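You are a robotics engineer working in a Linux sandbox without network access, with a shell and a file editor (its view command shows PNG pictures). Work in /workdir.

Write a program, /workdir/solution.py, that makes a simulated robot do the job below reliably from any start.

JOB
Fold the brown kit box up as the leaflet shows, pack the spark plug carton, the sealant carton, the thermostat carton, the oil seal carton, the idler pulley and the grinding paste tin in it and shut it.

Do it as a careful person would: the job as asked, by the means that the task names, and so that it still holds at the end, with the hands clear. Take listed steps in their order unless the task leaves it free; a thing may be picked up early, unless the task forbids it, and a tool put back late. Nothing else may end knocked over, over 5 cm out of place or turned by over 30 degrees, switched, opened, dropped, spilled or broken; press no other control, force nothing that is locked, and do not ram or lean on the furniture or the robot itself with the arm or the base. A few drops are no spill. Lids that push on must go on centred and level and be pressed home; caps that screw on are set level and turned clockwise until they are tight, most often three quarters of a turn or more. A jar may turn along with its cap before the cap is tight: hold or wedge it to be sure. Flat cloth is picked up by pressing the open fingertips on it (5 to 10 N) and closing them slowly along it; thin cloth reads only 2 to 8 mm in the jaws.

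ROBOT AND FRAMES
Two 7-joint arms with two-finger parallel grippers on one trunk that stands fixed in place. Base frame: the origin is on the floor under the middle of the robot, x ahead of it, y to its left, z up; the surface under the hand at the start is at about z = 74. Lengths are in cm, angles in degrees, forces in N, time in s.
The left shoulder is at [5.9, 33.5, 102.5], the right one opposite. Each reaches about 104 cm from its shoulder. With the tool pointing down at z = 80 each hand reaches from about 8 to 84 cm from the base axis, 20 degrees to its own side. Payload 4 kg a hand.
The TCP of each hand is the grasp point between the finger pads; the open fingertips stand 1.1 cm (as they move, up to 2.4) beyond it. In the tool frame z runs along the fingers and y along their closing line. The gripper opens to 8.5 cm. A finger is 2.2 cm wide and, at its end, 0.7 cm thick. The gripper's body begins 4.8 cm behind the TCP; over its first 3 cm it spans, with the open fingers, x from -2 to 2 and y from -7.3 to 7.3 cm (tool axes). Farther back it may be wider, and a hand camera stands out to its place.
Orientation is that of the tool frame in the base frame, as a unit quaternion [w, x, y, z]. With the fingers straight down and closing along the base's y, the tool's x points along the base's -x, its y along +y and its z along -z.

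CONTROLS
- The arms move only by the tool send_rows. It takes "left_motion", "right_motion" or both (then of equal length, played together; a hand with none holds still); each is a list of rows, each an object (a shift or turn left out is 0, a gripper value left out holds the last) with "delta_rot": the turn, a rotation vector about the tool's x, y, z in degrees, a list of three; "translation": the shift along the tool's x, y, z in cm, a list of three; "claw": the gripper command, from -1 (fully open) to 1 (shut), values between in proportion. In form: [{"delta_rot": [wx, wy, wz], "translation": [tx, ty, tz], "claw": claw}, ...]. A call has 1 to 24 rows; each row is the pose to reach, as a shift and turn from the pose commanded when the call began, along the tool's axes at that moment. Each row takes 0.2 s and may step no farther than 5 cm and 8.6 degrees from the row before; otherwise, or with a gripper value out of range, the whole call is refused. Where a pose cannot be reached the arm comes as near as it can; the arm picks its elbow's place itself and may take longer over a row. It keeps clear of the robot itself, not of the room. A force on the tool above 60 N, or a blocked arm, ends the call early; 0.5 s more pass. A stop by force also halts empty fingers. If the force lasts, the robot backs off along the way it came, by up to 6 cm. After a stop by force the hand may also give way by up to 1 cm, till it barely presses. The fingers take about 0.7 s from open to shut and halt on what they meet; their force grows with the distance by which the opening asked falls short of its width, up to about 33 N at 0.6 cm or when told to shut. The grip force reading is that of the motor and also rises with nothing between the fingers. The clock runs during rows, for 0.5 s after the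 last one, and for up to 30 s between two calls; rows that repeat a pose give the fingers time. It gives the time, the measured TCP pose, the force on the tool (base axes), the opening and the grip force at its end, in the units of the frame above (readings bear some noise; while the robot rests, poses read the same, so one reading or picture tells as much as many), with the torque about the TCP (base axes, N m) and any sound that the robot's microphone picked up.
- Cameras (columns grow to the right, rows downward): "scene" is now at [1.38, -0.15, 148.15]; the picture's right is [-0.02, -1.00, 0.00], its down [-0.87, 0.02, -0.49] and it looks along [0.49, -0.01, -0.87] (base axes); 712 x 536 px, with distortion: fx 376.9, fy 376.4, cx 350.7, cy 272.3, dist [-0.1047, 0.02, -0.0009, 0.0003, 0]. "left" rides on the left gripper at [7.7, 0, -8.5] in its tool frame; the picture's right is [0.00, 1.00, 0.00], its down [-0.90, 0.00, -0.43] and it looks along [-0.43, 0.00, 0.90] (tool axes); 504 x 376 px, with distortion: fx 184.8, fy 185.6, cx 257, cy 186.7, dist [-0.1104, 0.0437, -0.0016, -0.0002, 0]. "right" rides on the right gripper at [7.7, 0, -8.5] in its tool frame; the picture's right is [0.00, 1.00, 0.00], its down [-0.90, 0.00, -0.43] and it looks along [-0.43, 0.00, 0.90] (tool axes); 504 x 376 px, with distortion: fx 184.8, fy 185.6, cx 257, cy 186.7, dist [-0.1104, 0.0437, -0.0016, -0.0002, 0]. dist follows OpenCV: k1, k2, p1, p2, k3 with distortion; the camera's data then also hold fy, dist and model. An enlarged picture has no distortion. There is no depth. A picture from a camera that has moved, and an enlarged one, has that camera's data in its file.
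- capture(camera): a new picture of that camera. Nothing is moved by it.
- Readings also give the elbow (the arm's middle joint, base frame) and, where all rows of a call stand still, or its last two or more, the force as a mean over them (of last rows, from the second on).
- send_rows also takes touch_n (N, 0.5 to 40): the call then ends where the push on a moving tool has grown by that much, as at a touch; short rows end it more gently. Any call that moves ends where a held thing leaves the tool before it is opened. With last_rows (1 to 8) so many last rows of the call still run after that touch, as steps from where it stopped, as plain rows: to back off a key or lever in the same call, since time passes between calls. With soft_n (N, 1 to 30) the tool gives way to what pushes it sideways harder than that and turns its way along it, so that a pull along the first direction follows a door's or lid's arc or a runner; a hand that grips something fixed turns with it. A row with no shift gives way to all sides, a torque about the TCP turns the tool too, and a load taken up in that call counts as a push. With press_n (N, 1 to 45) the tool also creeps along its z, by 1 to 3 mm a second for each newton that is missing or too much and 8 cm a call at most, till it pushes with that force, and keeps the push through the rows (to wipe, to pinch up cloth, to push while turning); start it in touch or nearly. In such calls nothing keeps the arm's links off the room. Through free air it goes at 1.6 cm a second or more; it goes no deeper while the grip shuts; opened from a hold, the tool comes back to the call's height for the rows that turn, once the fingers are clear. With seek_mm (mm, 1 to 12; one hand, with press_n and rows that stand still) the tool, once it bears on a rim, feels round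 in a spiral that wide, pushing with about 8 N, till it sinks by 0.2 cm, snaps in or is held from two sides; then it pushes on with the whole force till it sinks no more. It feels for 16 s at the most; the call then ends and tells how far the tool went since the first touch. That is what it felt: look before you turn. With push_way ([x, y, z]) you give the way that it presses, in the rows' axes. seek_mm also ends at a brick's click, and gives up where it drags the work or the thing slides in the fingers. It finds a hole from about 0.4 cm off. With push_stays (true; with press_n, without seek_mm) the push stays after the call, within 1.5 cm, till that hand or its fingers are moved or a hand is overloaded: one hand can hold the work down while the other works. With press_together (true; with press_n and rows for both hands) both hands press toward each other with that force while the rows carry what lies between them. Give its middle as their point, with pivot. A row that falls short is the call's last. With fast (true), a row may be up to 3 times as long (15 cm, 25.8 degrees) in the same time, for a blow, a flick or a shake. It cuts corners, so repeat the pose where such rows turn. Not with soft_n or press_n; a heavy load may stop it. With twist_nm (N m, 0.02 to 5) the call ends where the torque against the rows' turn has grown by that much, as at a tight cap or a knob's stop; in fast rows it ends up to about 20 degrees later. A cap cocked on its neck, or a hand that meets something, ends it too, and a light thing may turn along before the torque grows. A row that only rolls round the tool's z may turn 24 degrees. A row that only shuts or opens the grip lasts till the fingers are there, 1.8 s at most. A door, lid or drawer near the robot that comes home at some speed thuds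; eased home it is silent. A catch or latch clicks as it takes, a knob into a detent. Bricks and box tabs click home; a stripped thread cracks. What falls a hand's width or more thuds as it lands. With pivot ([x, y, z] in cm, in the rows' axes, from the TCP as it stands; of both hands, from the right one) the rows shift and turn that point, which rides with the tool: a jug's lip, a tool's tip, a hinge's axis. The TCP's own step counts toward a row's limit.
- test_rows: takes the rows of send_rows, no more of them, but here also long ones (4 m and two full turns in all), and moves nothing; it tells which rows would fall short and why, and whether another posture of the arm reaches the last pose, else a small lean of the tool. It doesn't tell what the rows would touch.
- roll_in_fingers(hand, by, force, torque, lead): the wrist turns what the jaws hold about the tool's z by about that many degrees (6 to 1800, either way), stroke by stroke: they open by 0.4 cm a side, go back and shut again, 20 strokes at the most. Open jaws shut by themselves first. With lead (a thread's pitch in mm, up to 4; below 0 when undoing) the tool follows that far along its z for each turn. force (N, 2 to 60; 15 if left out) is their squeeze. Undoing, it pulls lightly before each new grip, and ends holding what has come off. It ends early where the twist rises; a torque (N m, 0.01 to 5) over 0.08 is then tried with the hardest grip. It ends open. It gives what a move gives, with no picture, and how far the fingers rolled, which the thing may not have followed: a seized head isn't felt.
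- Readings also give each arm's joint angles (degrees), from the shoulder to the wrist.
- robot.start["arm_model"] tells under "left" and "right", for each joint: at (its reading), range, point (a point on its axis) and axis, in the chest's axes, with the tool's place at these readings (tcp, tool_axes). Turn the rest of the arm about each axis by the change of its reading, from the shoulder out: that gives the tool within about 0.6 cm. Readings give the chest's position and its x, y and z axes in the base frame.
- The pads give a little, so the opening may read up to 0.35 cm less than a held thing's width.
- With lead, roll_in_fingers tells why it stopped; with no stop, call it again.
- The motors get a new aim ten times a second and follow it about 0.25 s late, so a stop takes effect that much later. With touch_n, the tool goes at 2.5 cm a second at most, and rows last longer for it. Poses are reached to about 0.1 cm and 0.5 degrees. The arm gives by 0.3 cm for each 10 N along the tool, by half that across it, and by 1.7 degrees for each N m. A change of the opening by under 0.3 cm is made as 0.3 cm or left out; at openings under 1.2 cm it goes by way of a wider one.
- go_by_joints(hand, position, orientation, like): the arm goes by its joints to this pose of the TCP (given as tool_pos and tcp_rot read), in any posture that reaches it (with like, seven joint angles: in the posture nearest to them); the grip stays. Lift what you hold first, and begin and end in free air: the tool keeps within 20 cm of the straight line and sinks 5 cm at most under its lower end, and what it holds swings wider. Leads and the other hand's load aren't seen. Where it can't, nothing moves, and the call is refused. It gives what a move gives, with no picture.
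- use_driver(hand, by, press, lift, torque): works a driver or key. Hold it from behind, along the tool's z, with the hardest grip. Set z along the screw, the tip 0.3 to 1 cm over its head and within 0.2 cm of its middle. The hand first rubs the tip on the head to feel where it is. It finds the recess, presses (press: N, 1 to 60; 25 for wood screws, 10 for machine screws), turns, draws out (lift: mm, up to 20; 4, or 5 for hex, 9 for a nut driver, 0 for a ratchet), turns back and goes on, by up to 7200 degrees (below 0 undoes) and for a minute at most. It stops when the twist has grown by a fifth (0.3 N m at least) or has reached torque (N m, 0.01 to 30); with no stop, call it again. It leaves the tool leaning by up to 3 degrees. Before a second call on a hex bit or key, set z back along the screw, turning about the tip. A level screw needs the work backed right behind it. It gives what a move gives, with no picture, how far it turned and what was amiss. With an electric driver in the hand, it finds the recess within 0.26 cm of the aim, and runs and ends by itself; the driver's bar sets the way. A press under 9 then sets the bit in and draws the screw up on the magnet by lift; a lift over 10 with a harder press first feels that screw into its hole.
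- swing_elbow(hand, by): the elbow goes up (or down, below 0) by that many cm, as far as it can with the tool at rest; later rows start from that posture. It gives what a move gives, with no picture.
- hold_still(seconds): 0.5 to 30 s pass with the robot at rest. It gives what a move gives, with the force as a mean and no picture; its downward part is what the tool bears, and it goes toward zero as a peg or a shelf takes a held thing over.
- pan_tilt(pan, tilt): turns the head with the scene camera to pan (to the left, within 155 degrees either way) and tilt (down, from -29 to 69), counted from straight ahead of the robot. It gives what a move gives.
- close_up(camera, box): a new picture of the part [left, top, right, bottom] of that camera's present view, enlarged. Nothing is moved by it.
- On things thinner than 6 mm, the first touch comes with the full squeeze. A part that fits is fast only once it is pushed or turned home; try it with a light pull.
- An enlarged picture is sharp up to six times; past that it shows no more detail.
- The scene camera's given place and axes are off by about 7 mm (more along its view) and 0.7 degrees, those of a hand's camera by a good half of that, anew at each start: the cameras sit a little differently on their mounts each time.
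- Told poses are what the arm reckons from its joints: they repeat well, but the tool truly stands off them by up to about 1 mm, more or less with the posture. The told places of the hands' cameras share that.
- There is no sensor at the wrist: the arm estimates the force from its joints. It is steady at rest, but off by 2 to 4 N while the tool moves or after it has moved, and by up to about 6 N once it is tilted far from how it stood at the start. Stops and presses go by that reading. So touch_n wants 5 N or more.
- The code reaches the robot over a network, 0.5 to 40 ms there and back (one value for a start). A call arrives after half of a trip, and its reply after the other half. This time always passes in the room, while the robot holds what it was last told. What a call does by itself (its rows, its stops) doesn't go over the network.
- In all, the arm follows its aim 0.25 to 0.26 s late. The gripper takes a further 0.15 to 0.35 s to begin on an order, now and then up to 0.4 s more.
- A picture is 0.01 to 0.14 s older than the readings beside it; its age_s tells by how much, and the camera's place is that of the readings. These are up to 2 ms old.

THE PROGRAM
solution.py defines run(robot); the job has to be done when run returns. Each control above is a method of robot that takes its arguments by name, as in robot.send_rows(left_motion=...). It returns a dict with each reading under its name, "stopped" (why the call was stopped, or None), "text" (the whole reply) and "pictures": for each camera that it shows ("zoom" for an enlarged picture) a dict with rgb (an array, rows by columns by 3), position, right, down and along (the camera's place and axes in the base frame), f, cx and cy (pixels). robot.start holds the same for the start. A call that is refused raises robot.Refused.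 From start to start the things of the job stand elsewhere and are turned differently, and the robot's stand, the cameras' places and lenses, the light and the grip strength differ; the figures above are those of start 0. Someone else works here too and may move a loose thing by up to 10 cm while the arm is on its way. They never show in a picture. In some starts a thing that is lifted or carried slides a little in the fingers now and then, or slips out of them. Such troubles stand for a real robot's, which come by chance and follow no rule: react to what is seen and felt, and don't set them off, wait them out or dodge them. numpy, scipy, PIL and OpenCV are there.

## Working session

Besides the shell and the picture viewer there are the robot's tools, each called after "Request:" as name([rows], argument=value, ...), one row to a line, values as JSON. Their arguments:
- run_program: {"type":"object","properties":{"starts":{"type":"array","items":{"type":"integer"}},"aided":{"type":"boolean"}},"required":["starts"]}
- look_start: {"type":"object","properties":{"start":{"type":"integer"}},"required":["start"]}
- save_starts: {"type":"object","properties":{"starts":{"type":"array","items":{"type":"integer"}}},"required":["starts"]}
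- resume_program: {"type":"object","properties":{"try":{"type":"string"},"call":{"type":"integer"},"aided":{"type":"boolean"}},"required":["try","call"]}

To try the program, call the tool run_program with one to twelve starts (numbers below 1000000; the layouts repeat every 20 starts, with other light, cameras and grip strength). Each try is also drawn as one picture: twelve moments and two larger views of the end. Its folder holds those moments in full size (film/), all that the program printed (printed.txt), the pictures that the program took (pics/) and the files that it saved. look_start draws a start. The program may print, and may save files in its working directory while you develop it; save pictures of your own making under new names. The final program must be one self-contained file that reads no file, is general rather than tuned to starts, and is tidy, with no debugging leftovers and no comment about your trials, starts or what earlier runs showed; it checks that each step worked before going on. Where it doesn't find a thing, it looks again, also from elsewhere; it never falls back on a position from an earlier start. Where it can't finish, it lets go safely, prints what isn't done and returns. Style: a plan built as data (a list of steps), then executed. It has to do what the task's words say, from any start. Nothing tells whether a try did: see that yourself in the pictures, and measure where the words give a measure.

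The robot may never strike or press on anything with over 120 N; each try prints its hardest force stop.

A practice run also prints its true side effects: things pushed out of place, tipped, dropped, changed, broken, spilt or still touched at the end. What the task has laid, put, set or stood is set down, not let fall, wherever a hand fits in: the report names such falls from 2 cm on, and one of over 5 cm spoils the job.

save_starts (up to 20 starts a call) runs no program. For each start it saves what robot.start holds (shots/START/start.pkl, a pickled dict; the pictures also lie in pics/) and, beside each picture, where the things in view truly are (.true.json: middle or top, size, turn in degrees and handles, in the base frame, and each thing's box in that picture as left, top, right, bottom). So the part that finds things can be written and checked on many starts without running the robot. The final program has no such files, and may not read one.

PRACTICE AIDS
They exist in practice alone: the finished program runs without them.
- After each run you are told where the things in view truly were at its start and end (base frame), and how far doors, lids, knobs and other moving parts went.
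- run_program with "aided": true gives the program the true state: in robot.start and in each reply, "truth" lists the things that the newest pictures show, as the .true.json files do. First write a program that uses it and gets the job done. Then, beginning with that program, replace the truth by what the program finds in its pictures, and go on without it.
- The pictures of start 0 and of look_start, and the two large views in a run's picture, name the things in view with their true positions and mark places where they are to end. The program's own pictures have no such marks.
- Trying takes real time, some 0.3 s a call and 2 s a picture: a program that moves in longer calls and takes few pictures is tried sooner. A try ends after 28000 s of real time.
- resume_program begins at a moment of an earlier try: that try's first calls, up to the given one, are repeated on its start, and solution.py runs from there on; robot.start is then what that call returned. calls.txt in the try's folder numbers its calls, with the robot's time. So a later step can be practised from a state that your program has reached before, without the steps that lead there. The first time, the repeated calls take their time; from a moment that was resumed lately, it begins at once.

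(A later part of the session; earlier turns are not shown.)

```bash
cd /workdir; cat src/g_pack.py
```

```text
# ---------------------------------------------------------------- packing

# A grip in a part's own frame: the hand camera's bearing, the lean about the closing line, the
# lean across it, the shift toward the camera, the fingertips' height and the opening to spare.
Grip = namedtuple('Grip', 'bearing lean side shift depth spare')
# A part is set down at the first point of its track, then slid along it; the fingers close across.
Slot = namedtuple('Slot', 'across shift track')
EMPTY = 1.2
SLOTS = {
    'spark plug carton': Slot('x', 0, [(-4.2, 1), (-6.3, 2.95)]),
    'sealant carton': Slot('y', 1.8, [(3.4, 3.3), (3.4, 5.85)]),
    'thermostat carton': Slot('x', 0, [(3.8, -1), (6.1, 1.45)]),
    'oil seal carton': Slot('x', 0, [(0, -3.4), (0.4, -4.25), (6.4, -4.25)]),
    'idler pulley': Slot('x', 0, [(-1.2, -3.6), (-2.2, -4.1), (-6.1, -4.1)]),
    'grinding paste tin': Slot('y', 0, [(-0.3, -0.6)])}


def in_box(work, place):
    x, y, _ = work.box.local(place.world(0 * Z))
    return bool(work.angles.get('front wall')) and abs(x) < 10 and abs(y) < 7.5


def grip_pose(work, name, grip, place, spare=None):
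    """The hand on a part that lies at this place; with no opening to spare it is shut."""
    width = PARTS[name].width
    axes = turn(Z, grip.bearing) @ upright(X)
    tip = axes[:, 0] * grip.shift + Z * (grip.depth + CARD * in_box(work, place))
    axes = turn(axes[:, 1], grip.lean) @ turn(axes[:, 0], grip.side) @ axes
    return tip_at(tip, axes, width).opened(SHUT if spare is None else min(WIDE, width + spare)).placed(place)


def hover(work, name, grip):
    pose = grip_pose(work, name, grip, work.parts[name], WIDE)
    return pose.shifted(-8.5 * pose.axes[:, 2])


def nearer_hand(work, name):
    return 'left' if work.box.local(work.parts[name].world(0 * Z))[1] > 6 else 'right'


def shifts(part):
    """A long carton can also be held near an end, clear of what lies beside it."""
    return (0, 1.8, -1.8, 3.5, -3.5) if part.length > part.width else (0,)


def choose_grip(work, name, hand):
    """The most upright grip that is within reach, holds the part well and leaves room for the hand."""
    part, place, blocks = PARTS[name], work.parts[name], work.blocks(name)
    period = 15 if part.band is None else 90 if part.length == part.width else 180
    options = []
    for bearing, lean, side, shift, spare in product(
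            range(0, 360, period), range(-30, 31, 6), range(-18, 19, 6), shifts(part), (2.6, 1.4, 0.8)):
        swung, slope = swing(hand, place.yaw + bearing), abs(sin(side))
        depth = max(min(1.0, part.height / 3), slope * (part.width / 2 + 1) + 0.15)
        hold = part.height - depth - slope * part.width / 2
        if swung <= 100 and hold > 0.3:
            cost = (0.002 * swung + 0.03 * abs(lean) + 0.06 * abs(side) + 3 * max(0, 0.9 - hold)
                    + 0.2 * abs(shift - SLOTS[name].shift) + 0.35 * (2.6 - spare) ** 2)
            options.append((cost, Grip(bearing, lean, side, shift, depth, spare)))
    best = (np.inf, None)
    for cost, grip in sorted(options):
        if cost >= best[0]:
            break
        pose = grip_pose(work, name, grip, place, grip.spare)
        if in_reach(hand, pose):
            gap = min(block.gap(pose.body()) for block in blocks)
            best = min(best, (cost + 3 * max(0, 1 - gap) + 10 * max(0, -gap), grip))
    if best[1] is None:
        raise Trouble(f'the {name} is out of reach')
    return best[1]


def on_table(work, points):
    """Which points are neither before the table's edge nor behind the leaflet."""
    behind, along, _ = np.moveaxis(work.leaflet.local(points), -1, 0)
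    return ((behind < 0) | (np.abs(along) > 21)) & (work.edge.local(points)[..., 0] > -1)


def spot_part(work, view, name, near, span, surer=0.0):
    """Look for a part that lies flat in a view, and note its place. Tells whether it was there."""
    def allowed(points):
        taken = [np.hypot(points[..., 0] - place.x, points[..., 1] - place.y) < 3 for place in work.vacant[name]]
        return (span <= 5) | (on_table(work, points) & ~np.any(taken, 0))

    part = PARTS[name]
    face_down = [part._replace(band=part.colour, marks={})] if part.band and name in work.fumbled else []
    score, place = max(find_part(view, face, near, span, CARD * in_box(work, near), allowed)
                       for face in [part] + face_down)
    if score > part.likeness + surer:
        work.parts[name] = place
        return True
    return False


def locate(work, name, view=None):
    """Search the table for a part: with the scene camera, then from elsewhere with the hands' cameras."""
    if spot_part(work, view or work.survey(), name, Place(58, -8, 0), 66):
        return
    for x, y in ((0, 0), (0, 35), (0, -30), (18, 35), (18, -30)):
        hand = 'left' if y > 0 else 'right'
        goal = at(x, y, 22, upright(own_side(hand)), WIDE).placed(work.box)
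        work.travel({hand: goal, OTHER[hand]: parked(OTHER[hand])})
        if spot_part(work, work.view(hand), name, Place(*goal.tcp[:2], 0), 28):
            return
    raise Trouble(f'the {name} is not to be seen')


def sight(work, name, hand, grip=None):
    """Bring a hand over a part and measure the part's place with its camera. Gives a grip for it."""
    for _ in range(4):
        aimed = work.parts[name]
        work.travel({hand: hover(work, name, grip or choose_grip(work, name, hand))})
        view = work.view(hand)
        if not (spot_part(work, view, name, aimed, 3) or spot_part(work, view, name, aimed, 14)):
            work.vacant[name] = [aimed]
            locate(work, name)
        elif work.parts[name].away(aimed) < 2.5:
            return choose_grip(work, name, hand)
        grip = None
    raise Trouble(f'the {name} does not lie still')


def look_inside(work, *names):
    """Measure the places of the box and of parts in it, from where no wall hides them."""
    work.travel({'right': at(0, 5, 11, upright(-Y), WIDE).placed(work.box)})
    work.look()
    view = work.view('right')
    for name in names:
        if not (spot_part(work, view, name, work.parts[name], 3, -0.08) or spot_part(work, view, name, work.box, 12)):
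            locate(work, name)
        if not in_box(work, work.parts[name]):
            raise Trouble(f'the {name} is not in the box')


def take(work, name, hand, grip, slack=0.45):
    """Come down round a part, gently, and shut the fingers on it. Gives the width that they hold."""
    around = grip_pose(work, name, grip, work.parts[name], grip.spare)
    work.arms.move({hand: [around.shifted(-height * around.axes[:, 2]) for height in (8.5, 3.2, 3.2)]})
    work.held = (name, hand, around.opened(SHUT))
    work.arms.lower(hand, around, slack)
    work.arms.move({hand: [work.arms.aims[hand].opened(SHUT)] * 2})
    width = work.arms.measured(hand).width
    if width < EMPTY or abs(width - PARTS[name].width + 0.1) > slack:
        raise Trouble(f'the {name} is not in the fingers')
    return width


def let_go(work, hand, spare):
    pose = work.arms.aims[hand].opened(work.arms.measured(hand).width + spare)
    work.arms.move({hand: [pose] * 3 + [pose.shifted(-5 * pose.axes[:, 2])]})
    work.held = None


def carry(work, name, hand, grip, goal, slack=1.2):
    """Bring the held part to a place, with the hand as in this grip, and set it down."""
    end = grip_pose(work, name, grip, goal)
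    way = [work.arms.aims[hand].shifted(Z)] + work.route(hand, end.shifted((3.3 + slack) * Z))
    work.arms.move({hand: way}, step=3.0, carrying=True)
    if work.arms.measured(hand).width < EMPTY:
        raise Trouble(f'the {name} has slipped out')
    work.arms.lower(hand, end, slack, carrying=True)
    work.parts[name] = goal
    let_go(work, hand, 1.5)


def slot_place(work, name, hand, point, bearing):
    """The place of a part that is held at this bearing, at a point of its track."""
    camera = 90 * SIDE[hand] if SLOTS[name].across == 'x' else 180
    return Place(*work.box.world((*point, 0))[:2], work.box.yaw + camera - bearing)


def slide_grip(work, name):
    """A grip high on a part in the box, so that the knuckles clear the walls."""
    part = PARTS[name]
    bearing = wrapped(slot_place(work, name, 'right', (0, 0), 0).yaw - work.parts[name].yaw)
    if part.band:
        period = 90 if part.length == part.width else 180
        bearing = period * round(bearing / period)
    return Grip(bearing, 0, 0, SLOTS[name].shift, min(1.6, part.height - 0.7), 1.4)


def pack(work, name):
    """Carry a part into the box, then slide it to its place there with the right hand."""
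    track = SLOTS[name].track
    if not in_box(work, work.parts[name]):
        hand = nearer_hand(work, name)
        grip = sight(work, name, hand)
        work.look()
        level = grip._replace(lean=np.clip(grip.lean, -18, 24), side=0, depth=min(1.0, PARTS[name].height / 3))
        take(work, name, hand, grip)
        carry(work, name, hand, level, slot_place(work, name, hand, track[0], grip.bearing))
        work.stand_aside('left')
    for _ in range(3):
        look_inside(work, name)
        grip = slide_grip(work, name)
        places = [slot_place(work, name, 'right', point, grip.bearing) for point in track]
        short = work.parts[name].away(places[-1])
        if short < 0.6:
            return work.stand_aside('right')
        take(work, name, 'right', grip)
        ahead = places[1:] if short > 1.5 and len(places) > 1 else places[-1:]
        way = [grip_pose(work, name, grip, place).shifted(0.1 * Z) for place in ahead]
        work.arms.move({'right': way}, step=1.0, carrying=True)
        work.parts[name] = places[-1]
        let_go(work, 'right', 0.85)
    raise Trouble(f'the {name} does not stay in its place')


def check_contents(work):
    look_inside(work, *SLOTS)
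    work.stand_aside('right')


def pack_the_rest(work):
    for name in SLOTS:
        if not in_box(work, work.parts[name]):
            pack(work, name)
```

```bash
cd /workdir; cat src/a_base.py src/b_eyes.py
```

```text
"""Fold the flat kit box into a tray, pack the six parts in it and shut the lid.

Lengths are in cm and angles in degrees. The box frame has its origin on the table under the
middle of the box's floor, with y toward the lid and x along the front wall, away from the robot.
"""
import re
from collections import Counter, namedtuple
from contextlib import suppress
from functools import cached_property, lru_cache, partial
from itertools import product, repeat

import cv2
import numpy as np
from scipy.optimize import least_squares
from scipy.spatial import cKDTree
from scipy.spatial.transform import Rotation

X, Y, Z = np.eye(3)
TABLE = 74.0
HANDS = ('left', 'right')
OTHER = {'left': 'right', 'right': 'left'}
SIDE = {'left': 1, 'right': -1}


class Trouble(Exception):
    """A step did not go as it should."""


# ---------------------------------------------------------------- geometry

def vec(*parts):
    return np.array(parts, float)


def unit(v):
    return v / np.maximum(np.linalg.norm(v, axis=-1, keepdims=True), 1e-12)


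def cos(angle):
    return np.cos(np.radians(angle))


def sin(angle):
    return np.sin(np.radians(angle))


def turn(axis, angle):
    return Rotation.from_rotvec(unit(axis) * np.radians(angle)).as_matrix()


def heading(v):
    return np.degrees(np.arctan2(v[1], v[0]))


def wrapped(angle, period=360):
    return (angle + period / 2) % period - period / 2


def upright(camera_side, toward=None, lean=0):
    """Tool axes with the fingers down, the hand camera on one side and the wrist leant over."""
    axes = np.stack([camera_side, np.cross(-Z, camera_side), -Z], 1)
    return axes if toward is None else turn(np.cross(Z, toward), lean) @ axes


class Place(namedtuple('Place', 'x y yaw')):
    """A frame that lies on the table."""

    def axes(self):
        return turn(Z, self.yaw)

    def world(self, points):
        return np.asarray(points, float) @ self.axes().T + vec(self.x, self.y, TABLE)

    def local(self, points):
        return (np.asarray(points, float) - vec(self.x, self.y, TABLE)) @ self.axes()

    def away(self, other):
        return np.hypot(self.x - other.x, self.y - other.y)


def along_outline(corners, step):
    """Points along a closed polygon and the outward normal at each."""
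    corners = np.asarray(corners, float)
    ends = np.roll(corners, -1, 0)
    sense = np.sign(np.sum(corners[:, 0] * ends[:, 1] - corners[:, 1] * ends[:, 0]))
    points, normals = [], []
    for a, b in zip(corners, ends):
        n = max(1, int(np.linalg.norm(b - a) / step))
        points += [a + (b - a) * (i + 0.5) / n for i in range(n)]
        normals += [sense * unit(vec(b[1] - a[1], a[0] - b[0]))] * n
    return np.array(points), np.array(normals)


# ---------------------------------------------------------------- the box and the parts

CARD = 0.3
Panel = namedtuple('Panel', 'parent hinge out outline')
Part = namedtuple('Part', 'length width height colour band marks likeness')


def mirrored(half):
    return half + [(-x, y) for x, y in half[::-1]]


def flat_blank():
    """The panels as they lie flat: each with a point of its hinge and the way out from it."""
    panels = {
        'floor': Panel(None, (0, 0), (0, 0), mirrored([(10.65, -8.15), (10.65, 8.15)])),
        'front wall': Panel('floor', (0, -8.15), (0, -1), mirrored([(10.8, -8.15), (10.8, -13.46)])),
        'wall top': Panel('front wall', (0, -13.46), (0, -1), mirrored([(10.5, -13.46), (10.5, -14.13)])),
        'inner wall': Panel('wall top', (0, -14.13), (0, -1), mirrored(
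            [(10.45, -14.13), (10.15, -19.33), (7.8, -19.33), (7.7, -19.6), (4.1, -19.6), (4.0, -19.33)])),
        'back wall': Panel('floor', (0, 8.15), (0, 1), mirrored([(10.75, 8.15), (10.75, 13.48)])),
        'lid': Panel('back wall', (0, 13.48), (0, 1), mirrored([(10.25, 13.48), (10.25, 28.76)])),
        'flap': Panel('lid', (0, 28.7), (0, 1), mirrored([(9.85, 28.7), (8.6, 33.33)]))}
    ear = [(15.84, 7.83), (15.84, 11.8), (14.82, 13.86), (10.95, 13.86), (10.95, 7.83)]
    wing = [(10.2, 14.05), (11.1, 14.3), (12.05, 14.88), (12.93, 15.85), (13.75, 17.13), (14.75, 19),
            (14.75, 26.45), (10.2, 28.2)]
    for name, s in (('near', -1), ('far', 1)):
        wall = [(s * 10.65, -7.83), (s * 16.03, -7.83), (s * 16.03, 7.83), (s * 10.65, 7.83)]
        panels[name + ' wall'] = Panel('floor', (s * 10.65, 0), (s, 0), wall)
        panels[name + ' wing'] = Panel('lid', (s * 10.2, 23), (s, 0), [(s * x, y) for x, y in wing])
        for end, t in (('front', -1), ('back', 1)):
            panels[f'{name} {end} ear'] = Panel(
                name + ' wall', (s * 13, t * 7.83), (0, t), [(s * x, t * y) for x, y in ear])
    return panels


PANELS = flat_blank()
WHITE, DARK, STEEL, BROWN = (1.65, 1.65, 1.65), (0.48, 0.48, 0.48), (1.25, 1.25, 1.32), (1.09, 0.92, 0.74)
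# Colours are multiples of the table's grey. A carton has a band along one side and a line of
# print; a round part has rings, each given by its radius. A match needs the likeness to count.
PARTS = {
    'spark plug carton': Part(8.8, 4.6, 2.4, (1.65, 1.4, 0.42), DARK, {0.5: (1.25, 1.08, 0.42)}, 0.52),
    'sealant carton': Part(11.8, 2.8, 2.2, (1.35, 0.5, 0.48), WHITE, {0.5: (1.55, 0.95, 0.95)}, 0.56),
    'thermostat carton': Part(5.4, 5.4, 2.8, (0.42, 0.72, 1.3), WHITE, {0.3: (0.8, 1.0, 1.45)}, 0.56),
    'oil seal carton': Part(4.8, 4.8, 1.8, (0.48, 0.88, 0.65), WHITE, {0.35: (0.95, 1.2, 1.08)}, 0.62),
    'idler pulley': Part(5.2, 5.2, 2.4, STEEL, None, {2.05: (0.85, 0.36, 0.36), 1.45: STEEL, 0.55: DARK}, 0.42),
    'grinding paste tin': Part(4.6, 4.6, 2.5, WHITE, None, {1.6: (1.35, 1.22, 1.22)}, 0.55)}


def folded(name, points, angles, z=CARD / 2):
    """Where points of a flat panel are, in the box frame, with the hinges at these angles."""
    points = np.c_[np.asarray(points, float), np.broadcast_to(z, len(points))]
    while PANELS[name].parent:
        panel = PANELS[name]
        if angles.get(name):
            hinge = vec(*panel.hinge, CARD / 2)
            points = (points - hinge) @ turn(np.cross(vec(*panel.out, 0), Z), angles[name]).T + hinge
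        name = panel.parent
    return points


def footprint(name, step=0.8):
    """Points round the rim of a part, in its own frame."""
    part = PARTS[name]
    if part.band is None:
        around = np.arange(0, 360, 20)
        return np.c_[cos(around), sin(around), 0 * around] * part.width / 2
    a, b = part.length / 2, part.width / 2
    corners = [(a, b), (-a, b), (-a, -b), (a, -b)]
    rim = np.r_[along_outline(corners, step)[0], corners]
    return np.c_[rim, np.zeros(len(rim))]


# ---------------------------------------------------------------- pictures

GLARE = np.log(255 + 6)


class View:
    """A picture with its camera. The mount's error is a turn and a shift in the camera's axes."""

    def __init__(self, picture, camera, mount, table=None):
        self.picture, self.camera, self.mount = picture, camera, mount
        self.tones = np.log(np.asarray(picture['rgb'], np.float32) + 6)
        self.axes = np.array([picture['right'], picture['down'], picture['along']], float).T
        self.size = vec(*self.tones.shape[1::-1])
        self.hidden = np.zeros(self.tones.shape[:2], np.uint8)
        self.table = table_tone(self) if table is None else table

    @cached_property
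    def card(self):
        """About 1 where the picture shows brown card, about 0 elsewhere."""
        tones = cv2.GaussianBlur(self.tones, (0, 0), 0.7)
        clipped = tones[..., 0] > GLARE - 0.04
        tones -= self.table
        warm = np.where(clipped, np.maximum(warmth(tones), 1.75 * (tones[..., 1] - tones[..., 2])), warmth(tones))
        brown = (warm < 0.95) & (np.abs(greenness(tones) - 0.02) < 0.14)
        return (np.clip(warm / 0.35, -0.2, 1.4) * brown).astype(np.float32)

    def paint(self, mask, points):
        """Fill in, on a mask, the convex body that these points span."""
        points = points[(points - self.eye()) @ self.axes[:, 2] > 1]
        if len(points) > 2:
            pixels = np.clip(self.pixels(points), -3000, 3000).round().astype(np.int32)
            cv2.fillConvexPoly(mask, cv2.convexHull(pixels), 1)

    def eye(self):
        return np.asarray(self.picture['position']) + self.axes @ self.mount[3:]

    def pixels(self, points, mount=None):
        c, mount = self.picture, self.mount if mount is None else mount
        p = (points - np.asarray(c['position'])) @ self.axes - mount[3:]
        p = p @ Rotation.from_rotvec(np.radians(mount[:3])).as_matrix()
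        depth = np.maximum(p[..., 2], 1e-3)
        x, y = np.clip(p[..., 0] / depth, -3, 3), np.clip(p[..., 1] / depth, -3, 3)
        if c.get('dist') is not None:
            k1, k2, p1, p2, k3 = c['dist']
            r = x * x + y * y
            gain = 1 + r * (k1 + r * (k2 + r * k3))
            x, y = (x * gain + 2 * p1 * x * y + p2 * (r + 2 * x * x),
                    y * gain + p1 * (r + 2 * y * y) + 2 * p2 * x * y)
        return np.stack([c['f'] * x + c['cx'], c.get('fy', c['f']) * y + c['cy']], -1) - 0.5

    def scale(self, points):
        """Pixels to a cm at these points."""
        return self.picture['f'] / np.linalg.norm(points - self.eye(), axis=-1)

    def shows(self, pixels):
        return np.all((pixels > 2) & (pixels < self.size - 3), -1)

    def read(self, pixels, image=None):
        image, pixels = self.tones if image is None else image, pixels.astype(np.float32)
        return cv2.remap(image, pixels[..., 0], pixels[..., 1], cv2.INTER_LINEAR, borderMode=cv2.BORDER_REPLICATE)

    def plan(self, place, height, half_x, half_y, step):
        """A level plane seen from above, in tones against the table's: rows run along x, columns along y."""
        points = place.world(level_grid(height, half_x, half_y, step))
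        return self.read(self.pixels(points)) - self.table, points


def level_grid(height, half_x, half_y, step):
    xs, ys = (np.arange(-round(h / step), round(h / step) + 1) * step for h in (half_x, half_y))
    return np.stack(np.broadcast_arrays(xs[:, None], ys[None], height), -1)


def warmth(tones):
    return tones[..., 0] - tones[..., 2]


def greenness(tones):
    return tones[..., 1] - (tones[..., 0] + tones[..., 2]) / 2


def neutral(tones):
    """Grey, white or card: lit, and neither green nor purple."""
    return (np.abs(greenness(tones)) < 0.09) & (tones[..., 1] > -0.8)


def table_tone(view):
    """The bare table's tones in a picture that shows much of it."""
    tones = view.read(view.pixels(Place(55, -5, 0).world(level_grid(0, 28, 45, 0.5))))
    tones = tones[(tones[..., 1] > np.percentile(tones[..., 1], 70) - 0.7) & (np.abs(greenness(tones)) < 0.2)]
    cool = np.abs(warmth(tones) - np.percentile(warmth(tones), 25)) < 0.07
    return np.median(tones[cool], 0)


Rim = namedtuple('Rim', 'points normals names')


def silhouette(view, place, angles, step=0.6):
    """Points of the box's outline in this view (box frame), with outward normals (pixels)."""
    mask = view.hidden.copy()
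    points, normals, names = [], [], []
    for name, panel in PANELS.items():
        flat, out = along_outline(panel.outline, step)
        faces = np.array([folded(name, flat, angles, z) for z in (0, CARD)])
        seen = view.pixels(place.world(faces))
        corners = np.array([folded(name, panel.outline, angles, z) for z in (0, CARD)])
        view.paint(mask, place.world(np.concatenate([*faces, *corners])))
        beside = [view.pixels(place.world(folded(name, flat + 0.1 * way, angles, 0))) - seen[0]
                  for way in (out[:, ::-1] * [1, -1], out)]
        normal = unit(beside[0][:, ::-1] * [1, -1])
        normal *= np.sign(np.sum(normal * beside[1], 1) + 1e-9)[:, None]
        outer = np.argmax(np.sum(seen * normal, -1), 0)
        points.append(faces[outer, np.arange(len(flat))])
        normals.append(normal)
        names += [name] * len(flat)
    points, normals, names = np.concatenate(points), np.concatenate(normals), np.array(names)
    world = place.world(points)
    pixels, scale = view.pixels(world), view.scale(world)[:, None]
    probes = np.array([pixels + normals * np.maximum(d * scale, 2) for d in (0.2, 0.45, 0.8)])
    keep = ~view.read(probes, mask).any(0) & view.shows(probes).all(0) & (view.read(pixels[None], view.hidden)[0] == 0)
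    return Rim(points[keep], normals[keep], names[keep])


def find_rim(view, place, rim, reach):
    """Where card ends within reach of each outline point: the points found, and their pixels."""
    world = place.world(rim.points)
    pixels, limit = view.pixels(world), reach * view.scale(world)[:, None] + 1
    offsets = np.arange(-2 * int(limit.max()) - 10, 2 * int(limit.max()) + 11) / 2
    lines = pixels[:, None] + rim.normals[:, None] * offsets[:, None]
    across = rim.normals[:, None, ::-1] * [1, -1]
    profile = np.mean([view.read(lines + across * d, view.card) for d in range(-2, 3)], 0)
    windows = np.lib.stride_tricks.sliding_window_view(profile, 21, 1)
    fall = windows[..., :10].mean(-1) - windows[..., 11:].mean(-1)
    off = np.abs(offsets[10:-10]) / limit
    best = np.argmax(np.where(off <= 1, fall - 0.2 * off, -1), 1)
    window = windows[np.arange(len(best)), best]
    inner, outer = window[:, :4].mean(1), window[:, -4:].mean(1)
    good = (inner > 0.7) & (outer < 0.3)
    share = (window[:, 4:-4].mean(1) - outer) / np.maximum(inner - outer, 0.1)
    found = pixels + rim.normals * (offsets[best + 10] + 6.5 * (share - 0.5) + 0.35)[:, None]
    return Rim(*(part[good] for part in rim)), found[good]


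def rim_errors(view, place, rim, found, mount=None):
    world = place.world(rim.points)
    return np.sum((view.pixels(world, mount) - found) * rim.normals, 1) / view.scale(world)


def search_box(view, guess, angles, span, turn_span):
    """The place round a guess where the box's outline best parts card from no card."""
    rim = silhouette(view, guess, angles, 1.2)
    world = guess.world(rim.points)
    soft = cv2.GaussianBlur(view.card, (0, 0), 0.5 * float(view.scale(world).mean()))
    out = rim.normals * view.scale(world)[:, None]
    moves = level_grid(0, span, span, 1.0).reshape(-1, 1, 3)
    best = (-np.inf, guess)
    for change in np.arange(-turn_span, turn_span + 0.1, 3.0):
        pixels = view.pixels(guess._replace(yaw=guess.yaw + change).world(rim.points) + moves)
        scores = np.mean(view.read(pixels - out, soft) - view.read(pixels + out, soft), 1)
        dx, dy, _ = moves[np.argmax(scores), 0]
        best = max(best, (scores.max(), Place(guess.x + dx, guess.y + dy, guess.yaw + change)))
    return best[1]


def fit_box(view, place, angles, loose=(), reaches=(1.6, 0.7, 0.35)):
    """Fit the box's outline to a view. Gives the place and the share of the outline that agrees."""
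    for reach in reaches:
        rim = silhouette(view, place, angles)
        firm = ~np.isin(rim.names, list(loose))
        if firm.sum() < 15:
            return place, 0.0
        seen, found = find_rim(view, place, Rim(*(part[firm] for part in rim)), reach)
        if len(found) < 15:
            return place, 0.0
        start = vec(*place)
        fit = least_squares(
            lambda p: np.r_[rim_errors(view, Place(*p), seen, found), (p - start) * [0.05, 0.05, 0.02]],
            start, loss='cauchy', f_scale=reach / 4)
        place = Place(*fit.x)
    return place, np.sum(np.abs(fit.fun[:-3]) < 0.2) / firm.sum()


def hinge_angle(views, place, before, after, name):
    """The angle at which the edges of a panel, and of those that hang on it, best match the views'.

    The other hinges are as after the fold once this one is half way there, else as before it. Seen
    edge on, a panel tells little, so angles near the expected one have a small head start.
    """
    def outline(panel, angle):
        angles = {**(after if angle > after[name] / 2 else before), name: angle}
        return place.world(folded(panel, along_outline(PANELS[panel].outline, 0.4)[0], angles))

    moving = [name]
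    for other, panel in PANELS.items():
        moving += [other] * (panel.parent in moving)
    trials = np.arange(-70, 181, 1.5)
    edges = np.array([np.concatenate([outline(panel, angle) for panel in moving]) for angle in trials])
    scores = 0.06 * np.exp(-((trials - after[name]) / 20) ** 2)
    for view in views:
        fixed = view.hidden.copy()
        for other in set(PANELS) - set(moving):
            cv2.polylines(fixed, [view.pixels(outline(other, 0)).round().astype(np.int32)], True, 1, 5)
        layers = cv2.GaussianBlur(np.dstack([view.tones.mean(-1), 0.4 * view.card]), (0, 0), 0.8)
        slope = np.sqrt(sum(np.sum(g * g, -1) for g in np.gradient(layers, axis=(0, 1))))
        evidence = cv2.GaussianBlur(np.clip(cv2.dilate(slope, np.ones((3, 3))) / 0.06, 0, 1), (0, 0), 1.2)
        evidence[fixed > 0] = 0.5
        pixels = view.pixels(edges)
        scores += np.where(view.shows(pixels), view.read(pixels, evidence), 0.5).mean(1) / len(views)
    return float(trials[np.argmax(scores)])


def calibrate(views, place):
    """Place of the flat blank and mount errors of the cameras that best explain all the views.

    Also gives the share of the outline that agrees in the worst view.
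    """
    cameras = sorted({view.camera for view in views})
    spread = np.concatenate([[0.7] * 6 if camera == 'scene' else [0.4] * 6 for camera in cameras])
    places = [fit_box(view, place, {}, reaches=(2.5, 1.2, 0.6))[0] for view in views]
    state = np.r_[place, np.zeros(len(spread))]
    for reach in (0.7, 0.35, 0.25):
        rims = [find_rim(v, p, silhouette(v, p, {}), reach) for v, p in zip(views, places)]

        def errors(p):
            mounts = dict(zip(cameras, p[3:].reshape(-1, 6)))
            return np.concatenate([rim_errors(v, Place(*p[:3]), *rim, mounts[v.camera])
                                   for v, rim in zip(views, rims)] + [0.15 * p[3:] / spread])

        state = least_squares(errors, state, loss='soft_l1', f_scale=reach / 3).x
        places = [Place(*state[:3])] * len(views)
        mounts = dict(zip(cameras, state[3:].reshape(-1, 6)))
        for view in views:
            view.mount = mounts[view.camera]
    agreement = [np.sum(np.abs(rim_errors(v, places[0], *rim)) < 0.15) / len(silhouette(v, places[0], {}).points)
                 for v, rim in zip(views, rims)]
    return places[0], mounts, min(agreement)


def contrasts(tones, step, by_hue):
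    """How hue and brightness differ from those round about. Hue finds a part, brightness shapes it."""
    grey = tones.mean(-1, keepdims=True)
    hue = tones - grey
    if not by_hue:
        hue /= np.maximum(np.linalg.norm(hue, axis=-1, keepdims=True) / 0.5, 1)
    tones = (hue + (0.3 if by_hue else 0.6) * grey).astype(np.float32)
    return tones - cv2.GaussianBlur(tones, (0, 0), 1.8 / step)


def part_looks(part, yaw, skew, step, ground):
    """How a part should look with its foot askew of its top: its tones, their zone, its lines."""
    def outside(x, y):
        if part.band is None:
            return np.hypot(x, y) - part.width / 2
        return np.maximum(np.abs(x) - part.length / 2, np.abs(y) - part.width / 2)

    count = round((np.hypot(part.length, part.width) / 2 + 3) / step)
    u, v = np.mgrid[-count:count + 1, -count:count + 1] * step
    x, y = u * cos(yaw) + v * sin(yaw), v * cos(yaw) - u * sin(yaw)
    dx, dy, _ = skew @ turn(Z, yaw)
    top, body = outside(x, y), np.min([outside(x - k * dx, y - k * dy) for k in (0, 0.33, 0.67, 1)], 0)
    if part.band is None:
        zones = [(np.hypot(x, y) - radius, colour) for radius, colour in part.marks.items()]
        lines = [top] + [zone for zone, _ in zones] * (len(zones) > 1)
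    else:
        zones = [(np.maximum(np.abs(x) - 0.43 * part.length, np.abs(y - 0.13 * part.width) - half), colour)
                 for half, colour in part.marks.items()]
        zones.append((np.maximum(top, y + 0.22 * part.width), part.band))
        lines = [top] + [zones[-1][0]] * (len(zones) > 1)
    look = np.full((*x.shape, 3), np.log(ground) - 0.15)
    for distance, colour in [(body, np.multiply(0.55, part.colour)), (top, part.colour)] + zones:
        look += np.clip(0.5 - distance / max(step, 0.2), 0, 1)[..., None] * (np.log(colour) - look)
    return look, (body < 0.6).astype(np.float32), np.exp(-(np.min(np.abs(lines), 0) / 0.1) ** 2).astype(np.float32)


def find_part(view, part, near, span, floor, allowed):
    """The best match for a part's top within span of a place: how alike it is, and its place."""
    def matches(centre, yaws, half, step, measure, count=1):
        size = half + np.hypot(part.length, part.width) / 2 + 3.5
        tones, points = view.plan(centre._replace(yaw=0), floor + part.height, size, size, step)
        inside = (np.hypot(points[..., 0] - centre.x, points[..., 1] - centre.y) <= half) & allowed(points)
        inside &= view.shows(view.pixels(points))
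        if half > 5:
            inside &= cv2.blur(neutral(tones).astype(np.float32), (round(13 / step),) * 2) > 0.45
        score, yaws = measure(tones, step), yaws if part.band else [0]
        sight_line = view.eye() - centre.world(Z * (floor + part.height))
        skew = sight_line * part.height / (sight_line[2] + part.height)
        scores = np.array([score(*part_looks(part, yaw, skew, step, BROWN if floor else 1)) for yaw in yaws])
        best, turns = (np.pad(a, (len(inside) - len(a)) // 2) for a in (scores.max(0), scores.argmax(0)))
        for _ in range(count):
            spot = np.unravel_index(np.argmax(best * inside), best.shape)
            yield (float(best[spot]), Place(*points[spot][:2], yaws[turns[spot]])) if inside[spot] else (0.0, centre)
            inside &= np.linalg.norm(points - points[spot], axis=-1) > 4

    def likeness(tones, step, by_hue=True):
        seen = contrasts(tones, step, by_hue)
        energy = np.sum(seen * seen, -1)

        def score(look, zone, _):
            look = contrasts(np.minimum(look, GLARE - view.table), step, by_hue) * zone[..., None]
            due = np.sum(look * look)
            found = np.maximum(cv2.matchTemplate(energy, zone, cv2.TM_CCORR), 0.2 * due)
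            return cv2.matchTemplate(seen, look, cv2.TM_CCORR) / np.sqrt(found * due)
        return score

    def edges(tones, _):
        def slopes(image, least):
            slope = np.array(np.gradient(cv2.GaussianBlur(image, (0, 0), 1.2), axis=(0, 1)), np.float32)
            size = np.sqrt(np.sum(slope * slope, (0, -1), keepdims=True))
            return slope / (size + least)

        seen = slopes(tones, 0.02)
        return lambda look, _, lines: sum(cv2.matchTemplate(a, b * lines[..., None], cv2.TM_CCORR)
                                          for a, b in zip(seen, slopes(look, 1e-3))) / lines.sum()

    def refined(place):
        _, place = next(matches(place, np.arange(0, 360, 12), 3, 0.25, likeness))
        yaws = place.yaw + np.add.outer(range(0, 360, 90), (-8, -4, 0, 4, 8)).ravel()
        _, place = next(matches(place, yaws, 2.2, 0.15, partial(likeness, by_hue=False)))
        alike, place = next(matches(place, place.yaw + np.arange(-4, 5, 2), 0.4, 0.12, likeness))
        outlined, place = next(matches(place, place.yaw + np.arange(-4, 4.1, 1), 0.5, 0.06, edges))
        return (alike + outlined) / 2, place

    guesses = matches(near, np.arange(0, 360, 15), span, 0.4, likeness, 4) if span > 5 else [(0, near)]
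    return max(refined(guess) for _, guess in guesses)


def find_patches(view, part, near, span, on_card):
    """Patches of a part's colours round a place, however it lies: the place and the size of each."""
    def tinted(colour):
        seen, own = (np.stack([warmth(t), 2 * greenness(t)], -1) for t in (tones, np.log(colour)))
        return np.linalg.norm(seen - own, axis=-1) < 0.55 * np.linalg.norm(own)

    step = 0.2
    tones, points = view.plan(near._replace(yaw=0), 3, span, span, step)
    mask = tinted(part.colour)
    if part.band is None:
        grey = np.abs(warmth(tones)) < 0.2
        mask = grey & ((tones[..., 1] > np.median(tones[grey, 1]) + 0.25) | on_card(points))
        mask |= tinted(next(iter(part.marks.values())))
    pixels = view.pixels(points)
    mask = (mask & view.shows(pixels) & (view.read(pixels, view.hidden) == 0)).astype(np.uint8)
    for operation, size in ((cv2.MORPH_CLOSE, 7), (cv2.MORPH_OPEN, 5 if part.band else 9)):
        mask = cv2.morphologyEx(mask, operation, cv2.getStructuringElement(cv2.MORPH_ELLIPSE, (size, size)))
    for contour in cv2.findContours(mask, cv2.RETR_EXTERNAL, cv2.CHAIN_APPROX_NONE)[0]:
        rim = points[contour[:, 0, 1], contour[:, 0, 0], :2].astype(np.float32)
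        centre, size, yaw = cv2.minAreaRect(rim)
        if 0.6 * part.length < max(size) < 1.7 * part.length and 0.7 * part.height < min(size) < 1.6 * part.width + 1:
            yield Place(*centre, yaw + 90 * (size[0] < size[1])), sorted(size)


def strongest_line(view, centre, half_x, half_y, slants, length, measure):
    """The line of this length, about square to x, along which the measure is greatest."""
    best = (-np.inf, centre)
    for slant in slants:
        tones, points = view.plan(centre._replace(yaw=slant), 0, half_x, half_y, 0.2)
        votes = cv2.blur(measure(tones).astype(np.float32), (round(length / 0.2), 1), borderType=cv2.BORDER_CONSTANT)
        at = np.unravel_index(np.argmax(votes), votes.shape)
        best = max(best, (float(votes[at]), Place(*points[at][:2], slant)))
    return best


def find_table_edge(view, box):
    """The table's near edge: a frame on it with x pointing onto the table."""
    def measure(tones):
        inner, outer, floor = (np.roll(tones, n, 0) for n in (-1, 1, 14))
        top = (np.abs(warmth(inner)) < 0.12) & (inner[..., 1] > -0.4)
        return np.clip(inner[..., 1] - outer[..., 1], 0, 0.7) * top * (floor[..., 1] < -0.4)
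    return strongest_line(view, Place(box.x - 20, box.y, 0), 22, 60, np.arange(-6, 6.1, 0.5), 120, measure)


def find_leaflet(view, box):
    """The foot of the leaflet: a frame at its middle with x pointing behind it."""
    def measure(tones):
        light = cv2.blur(tones[..., 2], (1, 3))
        before, behind = np.roll(tones, 3, 0), np.roll(light, -3, 0)
        bare = np.abs(warmth(before)) < 0.15
        rise = np.clip(behind - np.roll(light, 2, 0), 0, 0.35)
        return rise * bare * (behind > 0.03) * (np.roll(light, 12, 0) < behind - 0.1)
    return strongest_line(view, Place(box.x + 28, box.y, 0), 16, 50, np.arange(-30, 30.1, 1.5), 42, measure)
```

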